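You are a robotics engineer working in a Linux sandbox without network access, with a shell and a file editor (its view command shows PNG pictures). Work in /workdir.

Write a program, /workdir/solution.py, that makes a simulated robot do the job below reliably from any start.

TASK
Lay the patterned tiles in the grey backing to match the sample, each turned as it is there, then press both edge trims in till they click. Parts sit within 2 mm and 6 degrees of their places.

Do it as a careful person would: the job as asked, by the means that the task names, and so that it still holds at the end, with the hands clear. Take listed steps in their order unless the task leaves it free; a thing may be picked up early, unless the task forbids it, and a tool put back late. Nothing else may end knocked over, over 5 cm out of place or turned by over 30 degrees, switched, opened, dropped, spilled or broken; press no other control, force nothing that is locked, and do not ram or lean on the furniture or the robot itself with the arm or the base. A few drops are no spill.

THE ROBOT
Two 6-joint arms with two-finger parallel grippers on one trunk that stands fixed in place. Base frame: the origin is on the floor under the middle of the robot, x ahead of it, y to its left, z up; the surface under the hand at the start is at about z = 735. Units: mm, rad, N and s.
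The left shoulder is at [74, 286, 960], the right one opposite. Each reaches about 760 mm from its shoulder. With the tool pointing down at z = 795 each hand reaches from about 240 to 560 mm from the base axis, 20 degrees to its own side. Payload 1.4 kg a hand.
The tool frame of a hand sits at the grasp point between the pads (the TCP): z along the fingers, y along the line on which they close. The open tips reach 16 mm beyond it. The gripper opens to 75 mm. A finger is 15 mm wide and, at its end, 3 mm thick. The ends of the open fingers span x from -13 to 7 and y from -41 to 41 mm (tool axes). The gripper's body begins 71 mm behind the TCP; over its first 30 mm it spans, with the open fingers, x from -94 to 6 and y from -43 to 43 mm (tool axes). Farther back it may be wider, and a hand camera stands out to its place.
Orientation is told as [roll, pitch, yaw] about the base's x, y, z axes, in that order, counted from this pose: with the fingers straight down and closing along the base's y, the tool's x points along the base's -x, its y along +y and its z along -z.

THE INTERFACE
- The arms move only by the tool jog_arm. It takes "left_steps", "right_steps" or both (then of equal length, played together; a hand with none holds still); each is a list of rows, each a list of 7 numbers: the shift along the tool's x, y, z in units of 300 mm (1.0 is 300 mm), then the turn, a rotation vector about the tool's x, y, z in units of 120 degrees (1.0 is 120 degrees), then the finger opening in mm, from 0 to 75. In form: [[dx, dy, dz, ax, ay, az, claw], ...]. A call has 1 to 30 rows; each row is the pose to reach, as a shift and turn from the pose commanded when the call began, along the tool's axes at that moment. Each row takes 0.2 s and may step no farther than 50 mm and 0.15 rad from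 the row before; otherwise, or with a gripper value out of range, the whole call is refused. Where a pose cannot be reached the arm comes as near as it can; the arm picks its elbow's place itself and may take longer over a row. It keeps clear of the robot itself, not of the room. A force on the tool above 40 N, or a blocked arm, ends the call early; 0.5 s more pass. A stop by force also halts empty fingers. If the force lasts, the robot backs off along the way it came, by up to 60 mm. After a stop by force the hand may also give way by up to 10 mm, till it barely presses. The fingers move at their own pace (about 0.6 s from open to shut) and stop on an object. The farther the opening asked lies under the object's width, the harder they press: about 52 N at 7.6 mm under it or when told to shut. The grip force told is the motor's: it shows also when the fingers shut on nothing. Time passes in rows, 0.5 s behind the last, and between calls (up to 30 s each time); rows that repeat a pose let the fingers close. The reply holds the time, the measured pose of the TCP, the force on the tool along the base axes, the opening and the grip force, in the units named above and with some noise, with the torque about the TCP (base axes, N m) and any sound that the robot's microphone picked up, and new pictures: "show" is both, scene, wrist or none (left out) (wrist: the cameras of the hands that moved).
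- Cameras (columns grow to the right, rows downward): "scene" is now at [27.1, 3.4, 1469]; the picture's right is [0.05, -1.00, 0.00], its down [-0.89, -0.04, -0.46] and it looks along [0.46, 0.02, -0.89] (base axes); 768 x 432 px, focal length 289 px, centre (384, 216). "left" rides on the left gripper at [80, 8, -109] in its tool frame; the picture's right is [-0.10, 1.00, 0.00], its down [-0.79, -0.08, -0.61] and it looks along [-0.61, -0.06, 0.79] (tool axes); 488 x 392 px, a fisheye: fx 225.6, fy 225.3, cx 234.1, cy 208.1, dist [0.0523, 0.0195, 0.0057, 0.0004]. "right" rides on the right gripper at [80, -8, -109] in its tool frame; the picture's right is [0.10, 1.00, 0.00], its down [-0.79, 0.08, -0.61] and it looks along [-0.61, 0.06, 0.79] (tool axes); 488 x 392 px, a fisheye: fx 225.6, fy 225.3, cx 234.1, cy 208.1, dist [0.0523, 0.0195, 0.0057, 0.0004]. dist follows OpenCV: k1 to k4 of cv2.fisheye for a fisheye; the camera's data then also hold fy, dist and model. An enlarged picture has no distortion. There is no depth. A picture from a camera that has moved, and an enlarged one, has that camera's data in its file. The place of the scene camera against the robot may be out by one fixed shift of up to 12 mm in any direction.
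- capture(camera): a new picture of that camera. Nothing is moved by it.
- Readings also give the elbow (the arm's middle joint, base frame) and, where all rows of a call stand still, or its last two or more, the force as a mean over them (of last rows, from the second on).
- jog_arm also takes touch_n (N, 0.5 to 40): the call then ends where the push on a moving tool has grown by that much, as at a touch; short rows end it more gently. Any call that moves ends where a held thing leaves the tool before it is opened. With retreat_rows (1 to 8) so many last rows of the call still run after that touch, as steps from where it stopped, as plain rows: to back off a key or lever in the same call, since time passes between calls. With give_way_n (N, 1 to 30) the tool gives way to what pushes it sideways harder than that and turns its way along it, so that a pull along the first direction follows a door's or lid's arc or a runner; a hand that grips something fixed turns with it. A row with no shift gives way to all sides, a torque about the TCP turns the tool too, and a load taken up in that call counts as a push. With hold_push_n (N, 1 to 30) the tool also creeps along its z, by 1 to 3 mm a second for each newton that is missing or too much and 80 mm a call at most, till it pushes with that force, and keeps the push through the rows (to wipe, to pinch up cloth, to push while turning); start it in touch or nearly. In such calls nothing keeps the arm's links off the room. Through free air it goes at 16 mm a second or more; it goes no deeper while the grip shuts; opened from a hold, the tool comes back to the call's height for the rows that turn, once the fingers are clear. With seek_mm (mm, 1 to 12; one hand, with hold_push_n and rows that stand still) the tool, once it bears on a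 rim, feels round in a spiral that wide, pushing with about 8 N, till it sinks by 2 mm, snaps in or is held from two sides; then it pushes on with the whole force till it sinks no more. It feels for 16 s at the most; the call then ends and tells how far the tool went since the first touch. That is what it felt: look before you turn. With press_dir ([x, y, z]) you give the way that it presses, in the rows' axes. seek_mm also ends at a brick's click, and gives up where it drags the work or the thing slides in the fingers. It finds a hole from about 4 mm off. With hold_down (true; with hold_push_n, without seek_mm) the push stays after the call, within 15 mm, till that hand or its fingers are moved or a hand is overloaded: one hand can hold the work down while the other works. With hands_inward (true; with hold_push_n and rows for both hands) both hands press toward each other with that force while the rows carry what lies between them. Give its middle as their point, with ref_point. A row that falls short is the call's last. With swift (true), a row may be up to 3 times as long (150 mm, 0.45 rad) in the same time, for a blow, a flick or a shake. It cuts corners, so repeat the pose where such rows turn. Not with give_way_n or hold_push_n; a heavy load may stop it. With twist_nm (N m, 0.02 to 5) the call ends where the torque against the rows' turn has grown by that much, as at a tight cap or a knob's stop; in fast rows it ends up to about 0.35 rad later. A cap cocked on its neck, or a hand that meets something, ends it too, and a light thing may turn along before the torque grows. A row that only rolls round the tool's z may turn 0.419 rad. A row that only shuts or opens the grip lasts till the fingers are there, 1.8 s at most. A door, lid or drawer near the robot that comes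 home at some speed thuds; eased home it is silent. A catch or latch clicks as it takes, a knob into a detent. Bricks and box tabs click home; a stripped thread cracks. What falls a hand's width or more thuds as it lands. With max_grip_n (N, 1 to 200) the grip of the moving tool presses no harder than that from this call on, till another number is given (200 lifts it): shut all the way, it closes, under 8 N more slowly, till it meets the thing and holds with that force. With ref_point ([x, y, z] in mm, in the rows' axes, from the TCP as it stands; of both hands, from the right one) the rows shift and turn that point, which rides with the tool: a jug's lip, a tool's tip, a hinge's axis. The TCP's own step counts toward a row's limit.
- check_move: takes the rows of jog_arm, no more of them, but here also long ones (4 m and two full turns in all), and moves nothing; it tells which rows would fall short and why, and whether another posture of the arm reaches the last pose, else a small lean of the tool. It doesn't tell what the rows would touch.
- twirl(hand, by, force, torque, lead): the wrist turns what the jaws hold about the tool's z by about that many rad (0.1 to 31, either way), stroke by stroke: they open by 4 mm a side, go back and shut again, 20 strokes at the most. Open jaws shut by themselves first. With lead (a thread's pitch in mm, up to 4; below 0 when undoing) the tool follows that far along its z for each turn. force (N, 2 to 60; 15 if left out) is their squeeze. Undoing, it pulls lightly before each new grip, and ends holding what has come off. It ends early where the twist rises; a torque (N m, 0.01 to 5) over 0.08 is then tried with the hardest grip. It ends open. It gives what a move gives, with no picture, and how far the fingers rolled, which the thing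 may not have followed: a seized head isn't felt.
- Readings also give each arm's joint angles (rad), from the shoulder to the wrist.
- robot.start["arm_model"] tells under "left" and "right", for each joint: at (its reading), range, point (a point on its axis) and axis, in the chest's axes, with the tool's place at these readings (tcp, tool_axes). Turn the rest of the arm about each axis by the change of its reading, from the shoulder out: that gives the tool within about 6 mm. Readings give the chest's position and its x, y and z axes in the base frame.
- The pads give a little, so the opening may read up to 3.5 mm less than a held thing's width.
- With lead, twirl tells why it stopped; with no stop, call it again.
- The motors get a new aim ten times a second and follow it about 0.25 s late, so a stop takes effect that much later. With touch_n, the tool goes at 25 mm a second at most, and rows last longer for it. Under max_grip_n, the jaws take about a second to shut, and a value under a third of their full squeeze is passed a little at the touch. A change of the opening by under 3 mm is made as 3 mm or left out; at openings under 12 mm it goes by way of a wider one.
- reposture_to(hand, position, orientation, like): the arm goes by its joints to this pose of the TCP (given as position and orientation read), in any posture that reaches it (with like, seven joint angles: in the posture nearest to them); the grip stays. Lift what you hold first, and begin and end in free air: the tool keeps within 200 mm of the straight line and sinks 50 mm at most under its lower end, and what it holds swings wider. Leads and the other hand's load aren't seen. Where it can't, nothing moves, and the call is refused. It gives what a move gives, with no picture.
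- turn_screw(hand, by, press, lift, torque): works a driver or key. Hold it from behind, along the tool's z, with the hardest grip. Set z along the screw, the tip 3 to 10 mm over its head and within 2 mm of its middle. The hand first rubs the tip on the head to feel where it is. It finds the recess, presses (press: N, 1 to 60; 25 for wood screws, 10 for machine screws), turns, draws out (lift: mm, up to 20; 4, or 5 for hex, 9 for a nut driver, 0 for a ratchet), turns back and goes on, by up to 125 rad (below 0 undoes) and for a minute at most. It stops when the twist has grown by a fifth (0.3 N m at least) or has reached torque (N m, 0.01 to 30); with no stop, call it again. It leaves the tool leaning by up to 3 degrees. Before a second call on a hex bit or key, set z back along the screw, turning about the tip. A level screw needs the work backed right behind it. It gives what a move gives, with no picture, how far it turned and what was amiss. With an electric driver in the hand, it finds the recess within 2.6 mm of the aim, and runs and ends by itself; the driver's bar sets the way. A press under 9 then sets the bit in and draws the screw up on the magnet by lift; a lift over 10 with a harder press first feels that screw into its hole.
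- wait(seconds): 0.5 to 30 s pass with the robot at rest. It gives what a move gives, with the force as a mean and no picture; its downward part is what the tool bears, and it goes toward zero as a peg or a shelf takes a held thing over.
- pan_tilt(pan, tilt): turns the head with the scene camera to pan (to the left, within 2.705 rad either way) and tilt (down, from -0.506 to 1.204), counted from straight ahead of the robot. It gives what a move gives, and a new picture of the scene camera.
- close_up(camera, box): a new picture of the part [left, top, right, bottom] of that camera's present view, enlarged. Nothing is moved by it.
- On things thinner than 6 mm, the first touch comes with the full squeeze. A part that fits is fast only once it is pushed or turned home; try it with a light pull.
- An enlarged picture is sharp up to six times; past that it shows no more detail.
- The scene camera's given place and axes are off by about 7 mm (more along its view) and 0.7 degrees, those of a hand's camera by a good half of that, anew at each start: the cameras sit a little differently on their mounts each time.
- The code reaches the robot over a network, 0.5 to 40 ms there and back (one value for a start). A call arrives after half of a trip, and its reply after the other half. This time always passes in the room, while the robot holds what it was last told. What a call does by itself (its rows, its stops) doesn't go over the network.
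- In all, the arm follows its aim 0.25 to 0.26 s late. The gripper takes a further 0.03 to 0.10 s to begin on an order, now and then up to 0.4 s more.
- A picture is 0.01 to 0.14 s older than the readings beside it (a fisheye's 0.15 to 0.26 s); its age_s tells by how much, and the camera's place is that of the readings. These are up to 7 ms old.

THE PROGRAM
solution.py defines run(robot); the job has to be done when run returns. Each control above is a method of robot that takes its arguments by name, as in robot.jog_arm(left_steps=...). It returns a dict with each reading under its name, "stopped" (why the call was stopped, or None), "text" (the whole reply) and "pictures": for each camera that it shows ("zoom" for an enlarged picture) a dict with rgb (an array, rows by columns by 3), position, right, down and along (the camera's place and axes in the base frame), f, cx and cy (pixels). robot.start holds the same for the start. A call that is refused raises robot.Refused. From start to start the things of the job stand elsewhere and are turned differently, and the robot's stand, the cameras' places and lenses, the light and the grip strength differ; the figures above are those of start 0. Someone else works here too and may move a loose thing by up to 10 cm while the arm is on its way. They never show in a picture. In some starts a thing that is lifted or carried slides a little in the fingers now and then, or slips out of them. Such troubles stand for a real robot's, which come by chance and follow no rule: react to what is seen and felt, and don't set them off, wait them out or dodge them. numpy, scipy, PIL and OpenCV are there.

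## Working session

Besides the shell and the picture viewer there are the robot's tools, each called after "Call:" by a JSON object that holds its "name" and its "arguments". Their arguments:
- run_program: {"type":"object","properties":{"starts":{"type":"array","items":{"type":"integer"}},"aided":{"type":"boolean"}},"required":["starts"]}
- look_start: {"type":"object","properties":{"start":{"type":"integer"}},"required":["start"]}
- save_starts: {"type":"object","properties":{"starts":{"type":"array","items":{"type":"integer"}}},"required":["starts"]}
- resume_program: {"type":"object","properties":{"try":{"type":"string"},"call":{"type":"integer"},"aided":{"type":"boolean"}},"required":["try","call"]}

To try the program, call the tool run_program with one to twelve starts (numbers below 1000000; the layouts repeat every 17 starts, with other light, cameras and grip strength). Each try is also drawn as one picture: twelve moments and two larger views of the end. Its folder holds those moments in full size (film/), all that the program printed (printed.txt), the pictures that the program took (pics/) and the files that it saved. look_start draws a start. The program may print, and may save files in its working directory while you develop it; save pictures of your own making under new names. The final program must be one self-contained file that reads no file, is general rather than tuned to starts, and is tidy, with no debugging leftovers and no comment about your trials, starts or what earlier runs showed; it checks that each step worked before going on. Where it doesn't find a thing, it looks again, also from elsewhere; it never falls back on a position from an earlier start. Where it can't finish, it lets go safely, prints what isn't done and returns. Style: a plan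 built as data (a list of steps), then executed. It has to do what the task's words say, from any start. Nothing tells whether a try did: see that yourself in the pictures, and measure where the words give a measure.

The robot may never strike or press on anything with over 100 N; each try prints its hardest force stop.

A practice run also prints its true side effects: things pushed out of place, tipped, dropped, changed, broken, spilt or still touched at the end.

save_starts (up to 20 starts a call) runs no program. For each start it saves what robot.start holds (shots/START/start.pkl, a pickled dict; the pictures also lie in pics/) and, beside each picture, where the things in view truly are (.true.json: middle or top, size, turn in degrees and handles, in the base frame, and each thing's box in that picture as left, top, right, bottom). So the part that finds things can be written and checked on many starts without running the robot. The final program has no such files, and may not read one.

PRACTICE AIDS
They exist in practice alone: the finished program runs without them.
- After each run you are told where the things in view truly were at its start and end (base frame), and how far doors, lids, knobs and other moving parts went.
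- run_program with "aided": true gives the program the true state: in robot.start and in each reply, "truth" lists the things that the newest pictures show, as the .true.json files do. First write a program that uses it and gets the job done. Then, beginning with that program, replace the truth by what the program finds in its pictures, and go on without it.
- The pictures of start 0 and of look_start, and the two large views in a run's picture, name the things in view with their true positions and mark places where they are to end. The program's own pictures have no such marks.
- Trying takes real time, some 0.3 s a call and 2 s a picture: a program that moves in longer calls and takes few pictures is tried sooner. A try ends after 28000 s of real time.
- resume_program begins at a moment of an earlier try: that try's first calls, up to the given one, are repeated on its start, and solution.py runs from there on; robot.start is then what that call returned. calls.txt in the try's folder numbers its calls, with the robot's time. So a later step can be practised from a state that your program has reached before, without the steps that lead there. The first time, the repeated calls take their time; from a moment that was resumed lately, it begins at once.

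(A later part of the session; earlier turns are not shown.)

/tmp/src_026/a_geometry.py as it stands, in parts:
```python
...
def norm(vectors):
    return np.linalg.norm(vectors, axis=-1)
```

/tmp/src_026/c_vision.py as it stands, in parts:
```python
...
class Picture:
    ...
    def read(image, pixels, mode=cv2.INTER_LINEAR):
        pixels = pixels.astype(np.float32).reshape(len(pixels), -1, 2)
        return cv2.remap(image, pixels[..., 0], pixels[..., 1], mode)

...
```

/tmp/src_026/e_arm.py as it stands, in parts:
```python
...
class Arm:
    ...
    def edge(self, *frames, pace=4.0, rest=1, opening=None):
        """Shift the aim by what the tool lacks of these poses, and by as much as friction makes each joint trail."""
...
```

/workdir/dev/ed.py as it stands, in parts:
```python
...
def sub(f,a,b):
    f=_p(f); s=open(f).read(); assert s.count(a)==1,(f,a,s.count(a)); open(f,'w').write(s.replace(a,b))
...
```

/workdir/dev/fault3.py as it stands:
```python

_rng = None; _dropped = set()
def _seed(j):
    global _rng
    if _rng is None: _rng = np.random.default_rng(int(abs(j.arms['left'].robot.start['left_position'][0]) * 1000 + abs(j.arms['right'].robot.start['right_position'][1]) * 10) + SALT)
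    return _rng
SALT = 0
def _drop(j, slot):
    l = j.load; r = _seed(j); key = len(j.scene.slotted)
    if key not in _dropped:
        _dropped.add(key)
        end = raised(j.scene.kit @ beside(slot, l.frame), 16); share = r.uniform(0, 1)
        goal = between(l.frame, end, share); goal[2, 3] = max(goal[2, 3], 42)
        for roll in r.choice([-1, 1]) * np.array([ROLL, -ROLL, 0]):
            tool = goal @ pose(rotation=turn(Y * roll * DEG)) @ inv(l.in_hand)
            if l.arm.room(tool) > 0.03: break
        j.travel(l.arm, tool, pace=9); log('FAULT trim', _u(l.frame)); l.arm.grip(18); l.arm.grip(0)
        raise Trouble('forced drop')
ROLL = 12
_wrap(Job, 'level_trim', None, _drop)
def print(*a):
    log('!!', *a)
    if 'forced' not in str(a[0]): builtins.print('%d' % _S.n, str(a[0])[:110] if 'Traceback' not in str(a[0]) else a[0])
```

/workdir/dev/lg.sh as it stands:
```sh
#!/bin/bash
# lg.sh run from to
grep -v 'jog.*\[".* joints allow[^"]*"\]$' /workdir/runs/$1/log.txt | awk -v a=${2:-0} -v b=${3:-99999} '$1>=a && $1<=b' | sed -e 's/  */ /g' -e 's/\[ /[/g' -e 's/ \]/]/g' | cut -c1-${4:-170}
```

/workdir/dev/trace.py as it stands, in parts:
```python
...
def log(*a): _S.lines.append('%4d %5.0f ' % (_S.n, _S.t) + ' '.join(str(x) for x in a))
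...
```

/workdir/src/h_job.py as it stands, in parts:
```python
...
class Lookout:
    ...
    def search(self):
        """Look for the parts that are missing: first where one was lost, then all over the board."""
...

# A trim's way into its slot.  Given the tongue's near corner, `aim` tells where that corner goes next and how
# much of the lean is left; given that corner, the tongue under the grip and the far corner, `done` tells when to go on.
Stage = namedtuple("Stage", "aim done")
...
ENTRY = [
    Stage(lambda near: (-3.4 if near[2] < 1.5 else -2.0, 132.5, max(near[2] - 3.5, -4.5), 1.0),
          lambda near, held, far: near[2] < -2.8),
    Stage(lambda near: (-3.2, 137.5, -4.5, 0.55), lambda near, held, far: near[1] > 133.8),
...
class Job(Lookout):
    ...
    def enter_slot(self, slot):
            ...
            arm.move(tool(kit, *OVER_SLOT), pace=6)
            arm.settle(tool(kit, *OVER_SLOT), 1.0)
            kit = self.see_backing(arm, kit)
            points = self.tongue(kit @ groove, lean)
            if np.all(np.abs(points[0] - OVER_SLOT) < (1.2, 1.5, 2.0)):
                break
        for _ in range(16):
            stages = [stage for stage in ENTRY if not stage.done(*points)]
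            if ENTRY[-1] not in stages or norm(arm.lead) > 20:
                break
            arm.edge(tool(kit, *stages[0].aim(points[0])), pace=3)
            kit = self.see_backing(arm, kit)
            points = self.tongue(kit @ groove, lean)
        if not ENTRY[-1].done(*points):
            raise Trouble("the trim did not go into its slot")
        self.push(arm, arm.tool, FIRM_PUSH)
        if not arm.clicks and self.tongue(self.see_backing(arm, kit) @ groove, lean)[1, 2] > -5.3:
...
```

Call:
{"name": "run_program", "arguments": {"starts": [106,109,123,126], "aided": true}}

```text
start 106: the program ran to its end; ended at 627 s after 508 calls; force stops 0; side effects: none; picture: runs/027_start106/film.png
truly, at the start (base frame, mm): yellow patterned tile middle [435.0, -200.0, 759.0], turned 87.0 degrees; blue patterned tile middle [345.0, 250.0, 759.0], turned -93.0 degrees; green patterned tile middle [390.0, 340.0, 759.0], turned 177.0 degrees; blue patterned tile middle [390.0, -290.0, 759.0], turned -177.0 degrees; yellow patterned tile middle [435.0, 250.0, 759.0], turned -90.0 degrees; blue patterned tile middle [345.0, -200.0, 759.0], turned 3.0 degrees; yellow patterned tile middle [480.0, -290.0, 759.0], turned -93.0 degrees; green patterned tile middle [525.0, -200.0, 759.0], turned -180.0 degrees; yellow patterned tile middle [525.0, 250.0, 759.0], turned 93.0 degrees; blue patterned tile middle [480.0, 340.0, 759.0], turned 90.0 degrees; aluminium edge trim middle [545.0, 25.0, 757.0], turned -90.0 degrees; aluminium edge trim middle [608.0, -144.0, 757.0], turned -92.0 degrees; grey tile backing middle [415.0, 25.0, 758.0], turned -90.0 degrees; tiling kit board middle [515.0, 25.0, 745.0], turned -90.0 degrees
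truly, at the end (base frame, mm): yellow patterned tile middle [388.0, -29.0, 769.0], turned 90.0 degrees; blue patterned tile middle [388.0, 133.0, 769.0], turned 90.0 degrees; green patterned tile middle [443.0, 25.0, 769.0], turned -90.0 degrees; blue patterned tile middle [388.0, -83.0, 769.0], turned -180.0 degrees; yellow patterned tile middle [443.0, 133.0, 769.0], turned 0.0 degrees; blue patterned tile middle [442.0, -29.0, 769.0], turned -1.0 degrees; yellow patterned tile middle [442.0, -83.0, 769.0], turned -90.0 degrees; green patterned tile middle [388.0, 25.0, 769.0], turned 90.0 degrees; yellow patterned tile middle [388.0, 78.0, 769.0], turned -180.0 degrees; blue patterned tile middle [442.0, 79.0, 769.0], turned -90.0 degrees; aluminium edge trim middle [351.0, 25.0, 769.0], turned -90.0 degrees; aluminium edge trim middle [479.0, 25.0, 769.0], turned -90.0 degrees; orange work t-shirt middle [410.0, -604.0, 776.0], its own corners (two of the hem, then the upper outer ends) [[274.0, -560.0, 737.0], [410.0, -586.0, 736.0], [324.0, -681.0, 738.0], [340.0, -525.0, 736.0]], the middle of its top edge [549.0, -613.0, 744.0], 13% lying open
458 563 press the far trim into its slot: the trim did not go into its slot
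508 626 The tiles are laid and both trims have clicked home.

start 109: the program ran to its end; ended at 636 s after 497 calls; force stops 0; side effects: none; picture: runs/027_start109/film.png
truly, at the start (base frame, mm): yellow patterned tile middle [435.0, -250.0, 759.0], turned 87.0 degrees; blue patterned tile middle [345.0, 200.0, 759.0], turned -93.0 degrees; green patterned tile middle [390.0, 290.0, 759.0], turned 177.0 degrees; blue patterned tile middle [390.0, -340.0, 759.0], turned -177.0 degrees; yellow patterned tile middle [435.0, 200.0, 759.0], turned -90.0 degrees; blue patterned tile middle [345.0, -250.0, 759.0], turned 3.0 degrees; yellow patterned tile middle [480.0, -340.0, 759.0], turned -93.0 degrees; green patterned tile middle [525.0, -250.0, 759.0], turned -180.0 degrees; yellow patterned tile middle [525.0, 200.0, 759.0], turned 93.0 degrees; blue patterned tile middle [480.0, 290.0, 759.0], turned 90.0 degrees; aluminium edge trim middle [545.0, -25.0, 757.0], turned -90.0 degrees; aluminium edge trim middle [590.0, -25.0, 757.0], turned -90.0 degrees; grey tile backing middle [415.0, -25.0, 758.0], turned -90.0 degrees; tiling kit board middle [515.0, -25.0, 745.0], turned -90.0 degrees
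truly, at the end (base frame, mm): yellow patterned tile middle [443.0, -133.0, 769.0], turned -90.0 degrees; blue patterned tile middle [443.0, 29.0, 769.0], turned -90.0 degrees; green patterned tile middle [388.0, -25.0, 769.0], turned 90.0 degrees; blue patterned tile middle [443.0, -79.0, 769.0], turned 0.0 degrees; yellow patterned tile middle [388.0, 29.0, 769.0], turned -180.0 degrees; blue patterned tile middle [388.0, -133.0, 769.0], turned -180.0 degrees; yellow patterned tile middle [388.0, -79.0, 769.0], turned 90.0 degrees; green patterned tile middle [442.0, -25.0, 769.0], turned -90.0 degrees; yellow patterned tile middle [442.0, 83.0, 769.0], turned 0.0 degrees; blue patterned tile middle [388.0, 83.0, 769.0], turned 90.0 degrees; aluminium edge trim middle [351.0, -25.0, 769.0], turned -90.0 degrees; aluminium edge trim middle [479.0, -25.0, 769.0], turned -90.0 degrees; orange work t-shirt middle [410.0, -654.0, 776.0], its own corners (two of the hem, then the upper outer ends) [[274.0, -610.0, 737.0], [410.0, -636.0, 736.0], [324.0, -731.0, 738.0], [340.0, -575.0, 736.0]], the middle of its top edge [549.0, -663.0, 744.0], 13% lying open
452 576 press the far trim into its slot: the trim did not go into its slot
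497 636 The tiles are laid and both trims have clicked home.

start 123: the program ran to its end; ended at 582 s after 467 calls; force stops 0; side effects: none; picture: runs/027_start123/film.png
truly, at the start (base frame, mm): yellow patterned tile middle [435.0, -200.0, 759.0], turned 87.0 degrees; blue patterned tile middle [345.0, 250.0, 759.0], turned -93.0 degrees; green patterned tile middle [390.0, 340.0, 759.0], turned 177.0 degrees; blue patterned tile middle [390.0, -290.0, 759.0], turned -177.0 degrees; yellow patterned tile middle [435.0, 250.0, 759.0], turned -90.0 degrees; blue patterned tile middle [345.0, -200.0, 759.0], turned 3.0 degrees; yellow patterned tile middle [480.0, -290.0, 759.0], turned -93.0 degrees; green patterned tile middle [525.0, -200.0, 759.0], turned -180.0 degrees; yellow patterned tile middle [525.0, 250.0, 759.0], turned 93.0 degrees; blue patterned tile middle [480.0, 340.0, 759.0], turned 90.0 degrees; aluminium edge trim middle [545.0, 25.0, 757.0], turned -90.0 degrees; aluminium edge trim middle [608.0, -144.0, 757.0], turned -92.0 degrees; grey tile backing middle [415.0, 25.0, 758.0], turned -90.0 degrees; tiling kit board middle [515.0, 25.0, 745.0], turned -90.0 degrees
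truly, at the end (base frame, mm): yellow patterned tile middle [388.0, -29.0, 769.0], turned 90.0 degrees; blue patterned tile middle [442.0, 79.0, 769.0], turned -90.0 degrees; green patterned tile middle [442.0, 25.0, 769.0], turned -90.0 degrees; blue patterned tile middle [388.0, -83.0, 769.0], turned -180.0 degrees; yellow patterned tile middle [388.0, 79.0, 769.0], turned 180.0 degrees; blue patterned tile middle [442.0, -29.0, 769.0], turned 0.0 degrees; yellow patterned tile middle [442.0, -82.0, 769.0], turned -90.0 degrees; green patterned tile middle [388.0, 25.0, 769.0], turned 90.0 degrees; yellow patterned tile middle [442.0, 133.0, 769.0], turned 0.0 degrees; blue patterned tile middle [388.0, 133.0, 769.0], turned 90.0 degrees; aluminium edge trim middle [351.0, 25.0, 769.0], turned -90.0 degrees; aluminium edge trim middle [479.0, 25.0, 769.0], turned -90.0 degrees; orange work t-shirt middle [410.0, -604.0, 776.0], its own corners (two of the hem, then the upper outer ends) [[274.0, -560.0, 737.0], [410.0, -586.0, 736.0], [324.0, -681.0, 738.0], [340.0, -525.0, 736.0]], the middle of its top edge [549.0, -613.0, 744.0], 13% lying open
467 582 The tiles are laid and both trims have clicked home.

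start 126: the program ran to its end; ended at 699 s after 519 calls; force stops 0; side effects: none; picture: runs/027_start126/film.png
truly, at the start (base frame, mm): yellow patterned tile middle [435.0, -250.0, 759.0], turned 87.0 degrees; blue patterned tile middle [345.0, 200.0, 759.0], turned -93.0 degrees; green patterned tile middle [390.0, 290.0, 759.0], turned 177.0 degrees; blue patterned tile middle [390.0, -340.0, 759.0], turned -177.0 degrees; yellow patterned tile middle [435.0, 200.0, 759.0], turned -90.0 degrees; blue patterned tile middle [345.0, -250.0, 759.0], turned 3.0 degrees; yellow patterned tile middle [480.0, -340.0, 759.0], turned -93.0 degrees; green patterned tile middle [525.0, -250.0, 759.0], turned -180.0 degrees; yellow patterned tile middle [525.0, 200.0, 759.0], turned 93.0 degrees; blue patterned tile middle [480.0, 290.0, 759.0], turned 90.0 degrees; aluminium edge trim middle [545.0, -25.0, 757.0], turned -90.0 degrees; aluminium edge trim middle [590.0, -25.0, 757.0], turned -90.0 degrees; grey tile backing middle [415.0, -25.0, 758.0], turned -90.0 degrees; tiling kit board middle [515.0, -25.0, 745.0], turned -90.0 degrees; orange work t-shirt middle [410.0, -654.0, 776.0], its own corners (two of the hem, then the upper outer ends) [[274.0, -610.0, 737.0], [410.0, -636.0, 736.0], [324.0, -731.0, 738.0], [340.0, -575.0, 736.0]], the middle of its top edge [549.0, -663.0, 744.0], 13% lying open
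truly, at the end (base frame, mm): yellow patterned tile middle [388.0, -79.0, 769.0], turned 90.0 degrees; blue patterned tile middle [388.0, 83.0, 769.0], turned 90.0 degrees; green patterned tile middle [389.0, -25.0, 769.0], turned 90.0 degrees; blue patterned tile middle [388.0, -133.0, 769.0], turned -180.0 degrees; yellow patterned tile middle [388.0, 29.0, 769.0], turned -180.0 degrees; blue patterned tile middle [443.0, -79.0, 769.0], turned 0.0 degrees; yellow patterned tile middle [442.0, -133.0, 769.0], turned -90.0 degrees; green patterned tile middle [442.0, -25.0, 769.0], turned -90.0 degrees; yellow patterned tile middle [442.0, 83.0, 769.0], turned 1.0 degrees; blue patterned tile middle [442.0, 29.0, 769.0], turned -90.0 degrees; aluminium edge trim middle [351.0, -25.0, 769.0], turned -90.0 degrees; aluminium edge trim middle [479.0, -25.0, 769.0], turned -90.0 degrees; orange work t-shirt middle [410.0, -654.0, 776.0], its own corners (two of the hem, then the upper outer ends) [[274.0, -610.0, 737.0], [410.0, -636.0, 736.0], [324.0, -731.0, 738.0], [340.0, -575.0, 736.0]], the middle of its top edge [549.0, -663.0, 744.0], 13% lying open
471 635 press the far trim into its slot: the trim did not go into its slot
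519 698 The tiles are laid and both trims have clicked home.
```

```bash
cd /workdir; for s in 106 109 126; do echo "== $s"; dev/lg.sh 027_start$s 0 9999 135 | sed -n '/STEP press the far/,$p' | grep -v -e "kit [01]" -e "  trim [01]" -e "miss" | grep -e tongue -e '!!' -e levelled -e 'held' -e take -e TRUTH | head -34; done
```

```text
== 106
 415 504 take trim [190. -169. 3.] right head 179 lean [-12. -9.7] off 58
 426 527 held gap 9.8 F [3. 1.4 -0.9]
 437 544 levelled [-0. 58.1 -3.4 -9.7 -0.] depth 4.5
 440 547 held trim 0.79 [-0. 58.6 -3.4 -9.7 -0.]
 444 552 tongue 1 [-1.9 132.3 4.1] held 9.2 far [-2.3 22.9] F [0.7 0. 0.2] L [-0.4 0. -2.4]
 446 553 tongue 1 [-1.4 131.9 0.5] held 5.9 far [-1.7 20.1] F [-0.3 0.3 -0.1] L [-1.4 -0.9 -3.]
 448 554 tongue 1 [-1.6 132. -1.4] held 3.9 far [-0. 18.2] F [0.3 0.1 -0.1] L [-2.5 -1.3 -4.9]
 450 556 tongue 1 [-1.5 132. -1.5] held 3.8 far [-0.7 17.8] F [-0.8 -0.5 1.6] L [-4.7 -0.4 -7.8]
 452 557 tongue 1 [-1.6 132. -1.5] held 3.8 far [-0.7 17.8] F [0.2 -0.6 2.3] L [-6.5 -1. -10.8]
 454 558 tongue 1 [-1.3 131.6 -3.] held 1.9 far [-3.2 14.9] F [-0.5 -0.4 2.5] L [-8.1 -1.6 -12.2]
 456 561 tongue 1 [-1.4 131.5 -3.5] held -0.3 far [-5.9 8.3] F [-0.5 0.6 2.5] L [-7.3 -7. -12.9]
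 458 563 tongue 1 [-1.5 131.5 -3.9] held -0.0 far [-4.6 10.4] F [-1.2 1.5 2.5] L [-8.1 -12.1 -14.3]
 458 563 !! press the far trim into its slot: the trim did not go into its slot
 471 577 levelled [-0. 58.5 -3.5 -10.3 -0.5] depth 4.8
 474 581 held trim 0.86 [-0. 58.5 -3.5 -10.3 -0.5]
 478 586 tongue 1 [-2.3 130.9 3.4] held 8.9 far [-1.9 23.6] F [0.1 -0.1 0.2] L [0.2 -2.1 -2.5]
 480 587 tongue 1 [-2. 131.4 -0.6] held 4.7 far [-1.4 18.9] F [-0.3 -0.3 0.] L [0.9 -1.9 -1.9]
 482 588 tongue 1 [-1.2 131.2 -1.3] held 3.9 far [-1.3 18.] F [1.1 2.4 2.4] L [-1. -2.4 -5.3]
 484 589 tongue 1 [-1.2 131.1 -1.6] held 3.9 far [-1.4 18.4] F [0. 1.5 2.] L [-2.5 -3.1 -7.9]
 486 590 tongue 1 [-1. 130.9 -2.4] held 3.0 far [-1.7 17.4] F [-1.1 -1.3 2.5] L [-5.3 -4.9 -10.6]
 488 591 tongue 1 [-1. 130.9 -2.5] held 2.8 far [-2.5 17.1] F [-0.4 1.4 2.6] L [-7.7 -6.5 -13.1]
 490 593 tongue 1 [-0.9 130.7 -3.2] held 2.3 far [-2.3 16.8] F [-1.2 0.9 3.9] L [-9.6 -8.2 -14.1]
 492 596 tongue 1 [-2.6 135. -9.] held -4.9 far [-2.2 6.1] F [-4.2 -1. -0.3] L [-9.4 -9.1 -10.6]
 493 599 TRUTH aluminium edge trim [479. 25. 770.] -90.0 1
 494 599 tongue 1 [-3. 135. -8.4] held -6.3 far [-2.6 -0.6] F [-1.1 0.3 1.7] L [-9.7 -10.5 -8.3]
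 496 602 tongue 1 [-3.6 135.4 -7.2] held -6.6 far [-3.9 -5.] F [-1.6 -0.6 3.5] L [-10. -11.2 -10.8]
 507 620 STEP take the hands away
 508 626 !! The tiles are laid and both trims have clicked home.
== 109
 410 531 take trim [172. -0. 3.] right head 180 lean [-13.7 -9.9] off 58
 418 543 held gap 10.1 F [0.6 -0.5 -1.3]
 430 558 levelled [0. 57.9 -9. -9.8 0.2] depth 10.2
 433 562 held trim 0.75 [0. 58.9 -9. -9.8 0.2]
 437 567 tongue 1 [-1.4 130. 4.1] held 10.2 far [-2. 26.5] F [0. -0.1 -0.2] L [-0.7 -1.2 -2.8]
 440 569 tongue 1 [-1.7 132.7 3.5] held 8.4 far [-0.8 21.5] F [-0.7 -0.2 -0.6] L [-0. -1.1 -0.9]
 442 570 tongue 1 [-1.3 132.1 0.5] held 5.4 far [-2.6 18.5] F [0.8 0.7 -0.8] L [-0.6 -1.2 -3.]
 444 571 tongue 1 [-0.9 131.6 -0.8] held 4.5 far [-0.7 18.5] F [0.9 0.9 1.4] L [-2.7 -1.3 -2.7]
 446 572 tongue 1 [-0.9 131.5 -0.7] held 4.0 far [-0.7 16.6] F [0.2 0.3 1.8] L [-5.8 -1.8 -7.3]
 448 573 tongue 1 [-0.8 131.5 -0.9] held 4.0 far [-1.6 17.4] F [0.2 1.4 2.9] L [-7.8 -2.9 -10.1]
 450 574 tongue 1 [-0.8 131.5 -1.] held 4.1 far [-1.8 17.7] F [-0.7 -0.6 2.9] L [-9.5 -3.3 -12.8]
 452 576 tongue 1 [-0.8 131.4 -1.4] held 4.2 far [-2. 19.2] F [-0.4 0.1 2.8] L [-11.5 -4.1 -15.9]
 452 576 !! press the far trim into its slot: the trim did not go into its slot
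 464 589 levelled [-0. 58.8 -8.9 -10.1 -0.] depth 10.1
 467 593 held trim 0.64 [-0. 58.9 -8.9 -10.1 -0.]
 471 598 tongue 1 [-1.5 130.8 5.3] held 10.6 far [-1.7 25.1] F [-0.5 -0.4 -0.3] L [-0.6 -1. -3.]
 473 599 tongue 1 [-2.3 131.4 1.4] held 6.7 far [-2.4 20.8] F [-1.1 -1.5 -1.4] L [0.8 -0.7 -1.]
 475 600 tongue 1 [-2.9 132.3 -2.6] held 2.4 far [-2.6 15.9] F [-0.9 1. -0.1] L [-0.9 -1.5 -3.2]
 477 601 tongue 1 [-3. 132.5 -4.6] held 0.5 far [-2.8 14.1] F [1.2 0.7 0.1] L [-0.3 -0.9 -1.3]
 479 604 tongue 1 [-3.3 135.2 -5.5] held -2.4 far [-4.5 5.8] F [-1.5 0.2 0.1] L [-0.5 -3. -2.2]
 481 607 tongue 1 [-3.1 135.3 -6.2] held -4.3 far [-3.8 0.8] F [-2.3 -0.1 0.2] L [-0.9 -3.7 -2.4]
 483 609 tongue 1 [-3.3 135. -5.6] held -5.2 far [-3.4 -4.2] F [-2.9 0. 1.9] L [-1.9 -5.9 -7.6]
 485 611 TRUTH aluminium edge trim [479. -25. 770.] -90.0 1
 496 630 STEP take the hands away
 497 636 !! The tiles are laid and both trims have clicked home.
== 126
 425 581 take trim [175. 0. 3.] right head -180 lean [-15.5 -10.] off 58
 434 595 held gap 10.1 F [0.8 0.4 -0.8]
 446 611 levelled [0. 58.1 -7.5 -9.9 0.1] depth 8.7
 449 615 held trim 0.82 [0. 56.3 -7.5 -9.9 0.1]
 455 621 tongue 1 [-2.3 131.2 3.8] held 8.7 far [-1.9 21.3] F [4.7 2. -1.2] L [0.1 -0.5 3.2]
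 457 623 tongue 1 [0.6 129.4 1.9] held 7.4 far [-1.1 21.6] F [1.5 -0.1 1.] L [0. -1.9 1.6]
 459 624 tongue 1 [-1.6 131.4 -1.] held 4.7 far [-1.2 19.5] F [0.8 0. 1.6] L [-2.6 -3.8 -4.2]
 461 625 tongue 1 [-1.6 131.5 -1.1] held 4.4 far [-1.2 18.5] F [-1.5 0.2 1.6] L [-3.9 -4. -7.5]
 463 626 tongue 1 [-1.5 131.4 -1.4] held 3.7 far [-2.2 16.6] F [-1.4 0.7 2.7] L [-5.4 -4.3 -10.1]
 465 628 tongue 1 [-1.1 130.9 -3.3] held 2.1 far [-2.2 15.8] F [0.6 0.8 3.2] L [-7.3 -5.9 -11.3]
 467 631 tongue 1 [-1.4 131.1 -3.4] held 0.6 far [-5. 11.] F [-1.7 1.2 2.4] L [-7.2 -10.8 -12.8]
 469 632 tongue 1 [-2.9 134.9 -8.5] held -3.9 far [-2.3 7.9] F [-0.2 1.2 0.4] L [-8.4 -12.7 -10.4]
 470 635 TRUTH aluminium edge trim [479. -25. 771.] -90.0 1
 471 635 tongue 1 [-2.8 135.2 -7.7] held -5.6 far [-2.3 -0.3] F [-0.3 1.4 4.1] L [-8.8 -14.2 -11.4]
 471 635 !! press the far trim into its slot: the trim did not go into its slot
 485 651 levelled [-0. 56.2 -7.9 -10.5 -0.1] depth 9.2
 488 655 held trim 0.68 [-0. 56.2 -7.9 -10.5 -0.1]
 495 662 tongue 1 [-1.3 131.6 3.] held 8.1 far [-1.4 21.1] F [1.4 -0.4 -0.9] L [1.3 1. 5.]
 497 664 tongue 1 [-0.6 131.1 1.7] held 7.1 far [-0.8 20.9] F [-2.8 -0.6 -0.3] L [-1.1 -0.2 -1.2]
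 499 665 tongue 1 [-2.9 131.9 -1.9] held 3.7 far [-2.9 18.] F [-2.1 -0.5 -0.6] L [0. -1.2 -1.5]
 501 666 tongue 1 [-2.8 133.1 -5.] held 0.4 far [-3.4 14.] F [-2. -1.1 0.2] L [-0.1 -0.9 -1.4]
 503 669 tongue 1 [-3.3 135.6 -5.] held -1.7 far [-3.7 6.5] F [-1.7 -0.6 0.7] L [0. -2.3 -1.2]
 505 672 tongue 1 [-2.9 135.7 -6.1] held -3.9 far [-2.9 1.6] F [-1.2 1. 0.] L [-0. -2.4 -2.1]
 507 674 tongue 1 [-3.2 135.5 -5.4] held -5.2 far [-2.9 -4.7] F [-2.8 -1. -0.2] L [0.3 -3.9 -5.]
 518 692 STEP take the hands away
 519 698 !! The tiles are laid and both trims have clicked home.
```

```bash
cd /workdir; cat > /tmp/t11.py <<'E'
import glob,re,sys,collections
import numpy as np
num=r'(-?\d+\.?\d*)'
st=collections.defaultdict(list)
for f in sorted(sum((glob.glob('runs/%s_start*/log.txt'%r) for r in sys.argv[1:]),[])):
    seq=[]; side=None; step=''
    def flush(ok):
        global seq
        if seq:
            stall=sum(1 for a in seq if a[1]>-2.4 and -2.8<a[3]<0.2)
            rim=sum(1 for a in seq if a[1]<-2.8 and -0.8<a[3]<0.8)
            st[(step,side,seq[0][0])].append((len(seq),stall,rim,ok,f[5:-8]))
        seq=[]
    for l in open(f):
        if 'STEP' in l: flush(1); step='far' if 'far' in l else 'near'
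        if 'take trim' in l: side='left' if 'left' in l else 'right'
        if 'did not go' in l or 'part way' in l: flush(0)
        m=re.search(r'tongue (-?1) \[ *%s +%s +%s *\]'%(num,num,num),l)
        if m: seq.append([float(x) for x in m.groups()])
    flush(1)
for k,v in sorted(st.items(),key=str):
    a=np.array([x[:4] for x in v]); print(k,len(v),'mean steps %.1f'%a[:,0].mean(),'stalled',int((a[:,1]>1).sum()),'rim',int((a[:,2]>1).sum()),'failed',[x[4] for x in v if not x[3]])
E
python3 /tmp/t11.py 017 018 019 020 025 027
```

```text
('far', 'left', -1.0) 6 mean steps 11.8 stalled 3 rim 0 failed ['018_start43', '018_start43', '018_start43', '018_start43']
('far', 'left', 1.0) 19 mean steps 7.6 stalled 9 rim 0 failed ['018_start39', '018_start39', '018_start39', '018_start39', '018_start39', '018_start39', '018_start39', '018_start43', '018_start43', '018_start43']
('far', 'right', 1.0) 11 mean steps 7.4 stalled 4 rim 0 failed ['027_start106', '027_start109', '027_start126']
('near', 'left', -1.0) 17 mean steps 7.1 stalled 5 rim 0 failed []
('near', 'left', 1.0) 7 mean steps 7.1 stalled 0 rim 0 failed ['019_start61']
('near', 'right', -1.0) 11 mean steps 6.8 stalled 1 rim 0 failed ['020_start75', '020_start75', '020_start75', '020_start75']
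('near', 'right', 1.0) 7 mean steps 6.9 stalled 0 rim 0 failed ['020_start75', '020_start75', '020_start75']
```

```bash
cd /workdir; cat > /tmp/e15.py <<'E'
exec(open('dev/ed.py').read())
sub('h_job.py', '''# A trim's way into its slot.  Given''', '''
def dip(corner):
    """The next aim for the tongue's near corner: down, but mostly sideways while the tongue rests on the slot's edge."""
    x, _, z = corner
    if x > -2.4 and z < 0.2:
        return -4.2, 132.5, z - 0.6, 1.0
    return -3.4 if z < 1.5 else -2.3, 132.5, max(z - 3.2, -4.5), 1.0


# A trim's way into its slot.  Given''')
sub('h_job.py', '''    Stage(lambda near: (-3.4 if near[2] < 1.5 else -2.0, 132.5, max(near[2] - 3.5, -4.5), 1.0),
          lambda near, held, far: near[2] < -2.8),''', '''    Stage(dip, lambda near, held, far: near[2] < -2.8),''')
sub('h_job.py', "norm(arm.lead) > 20:", "norm(arm.lead) > 32 - 3 * len(stages):")
E
python3 /tmp/e15.py; sed -n '/^TILE_CORNERS/,/^def corner_misses/p' src/h_job.py; dev/build.sh dev/trace.py dev/fault3.py
```

```text
TILE_CORNERS = lattice((TILE_HALF, 2 * TILE_HALF), (TILE_HALF, 2 * TILE_HALF), (0, 1))
FIRM_PUSH, HARDEST_PUSH = 27.0, 34.0


def dip(corner):
    """The next aim for the tongue's near corner: down, but mostly sideways while the tongue rests on the slot's edge."""
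    x, _, z = corner
    if x > -2.4 and z < 0.2:
        return -4.2, 132.5, z - 0.6, 1.0
    return -3.4 if z < 1.5 else -2.3, 132.5, max(z - 3.2, -4.5), 1.0


# A trim's way into its slot.  Given the tongue's near corner, `aim` tells where that corner goes next and how
# much of the lean is left; given that corner, the tongue under the grip and the far corner, `done` tells when to go on.
Stage = namedtuple("Stage", "aim done")
OVER_SLOT = np.array([-1.5, 132.0, 4.0])
ENTRY = [
    Stage(dip, lambda near, held, far: near[2] < -2.8),
    Stage(lambda near: (-3.2, 137.5, -4.5, 0.55), lambda near, held, far: near[1] > 133.8),
    Stage(lambda near: (-3.2, 137.0, -6.0, 0.25), lambda near, held, far: far[2] < 2.5),
    Stage(lambda near: (-3.2, 136.5, -8.5, 0.0), lambda near, held, far: held[2] < -3.5 and far[2] < -2.5),
]


def corner_misses(frame, goal):
2172 solution.py
```

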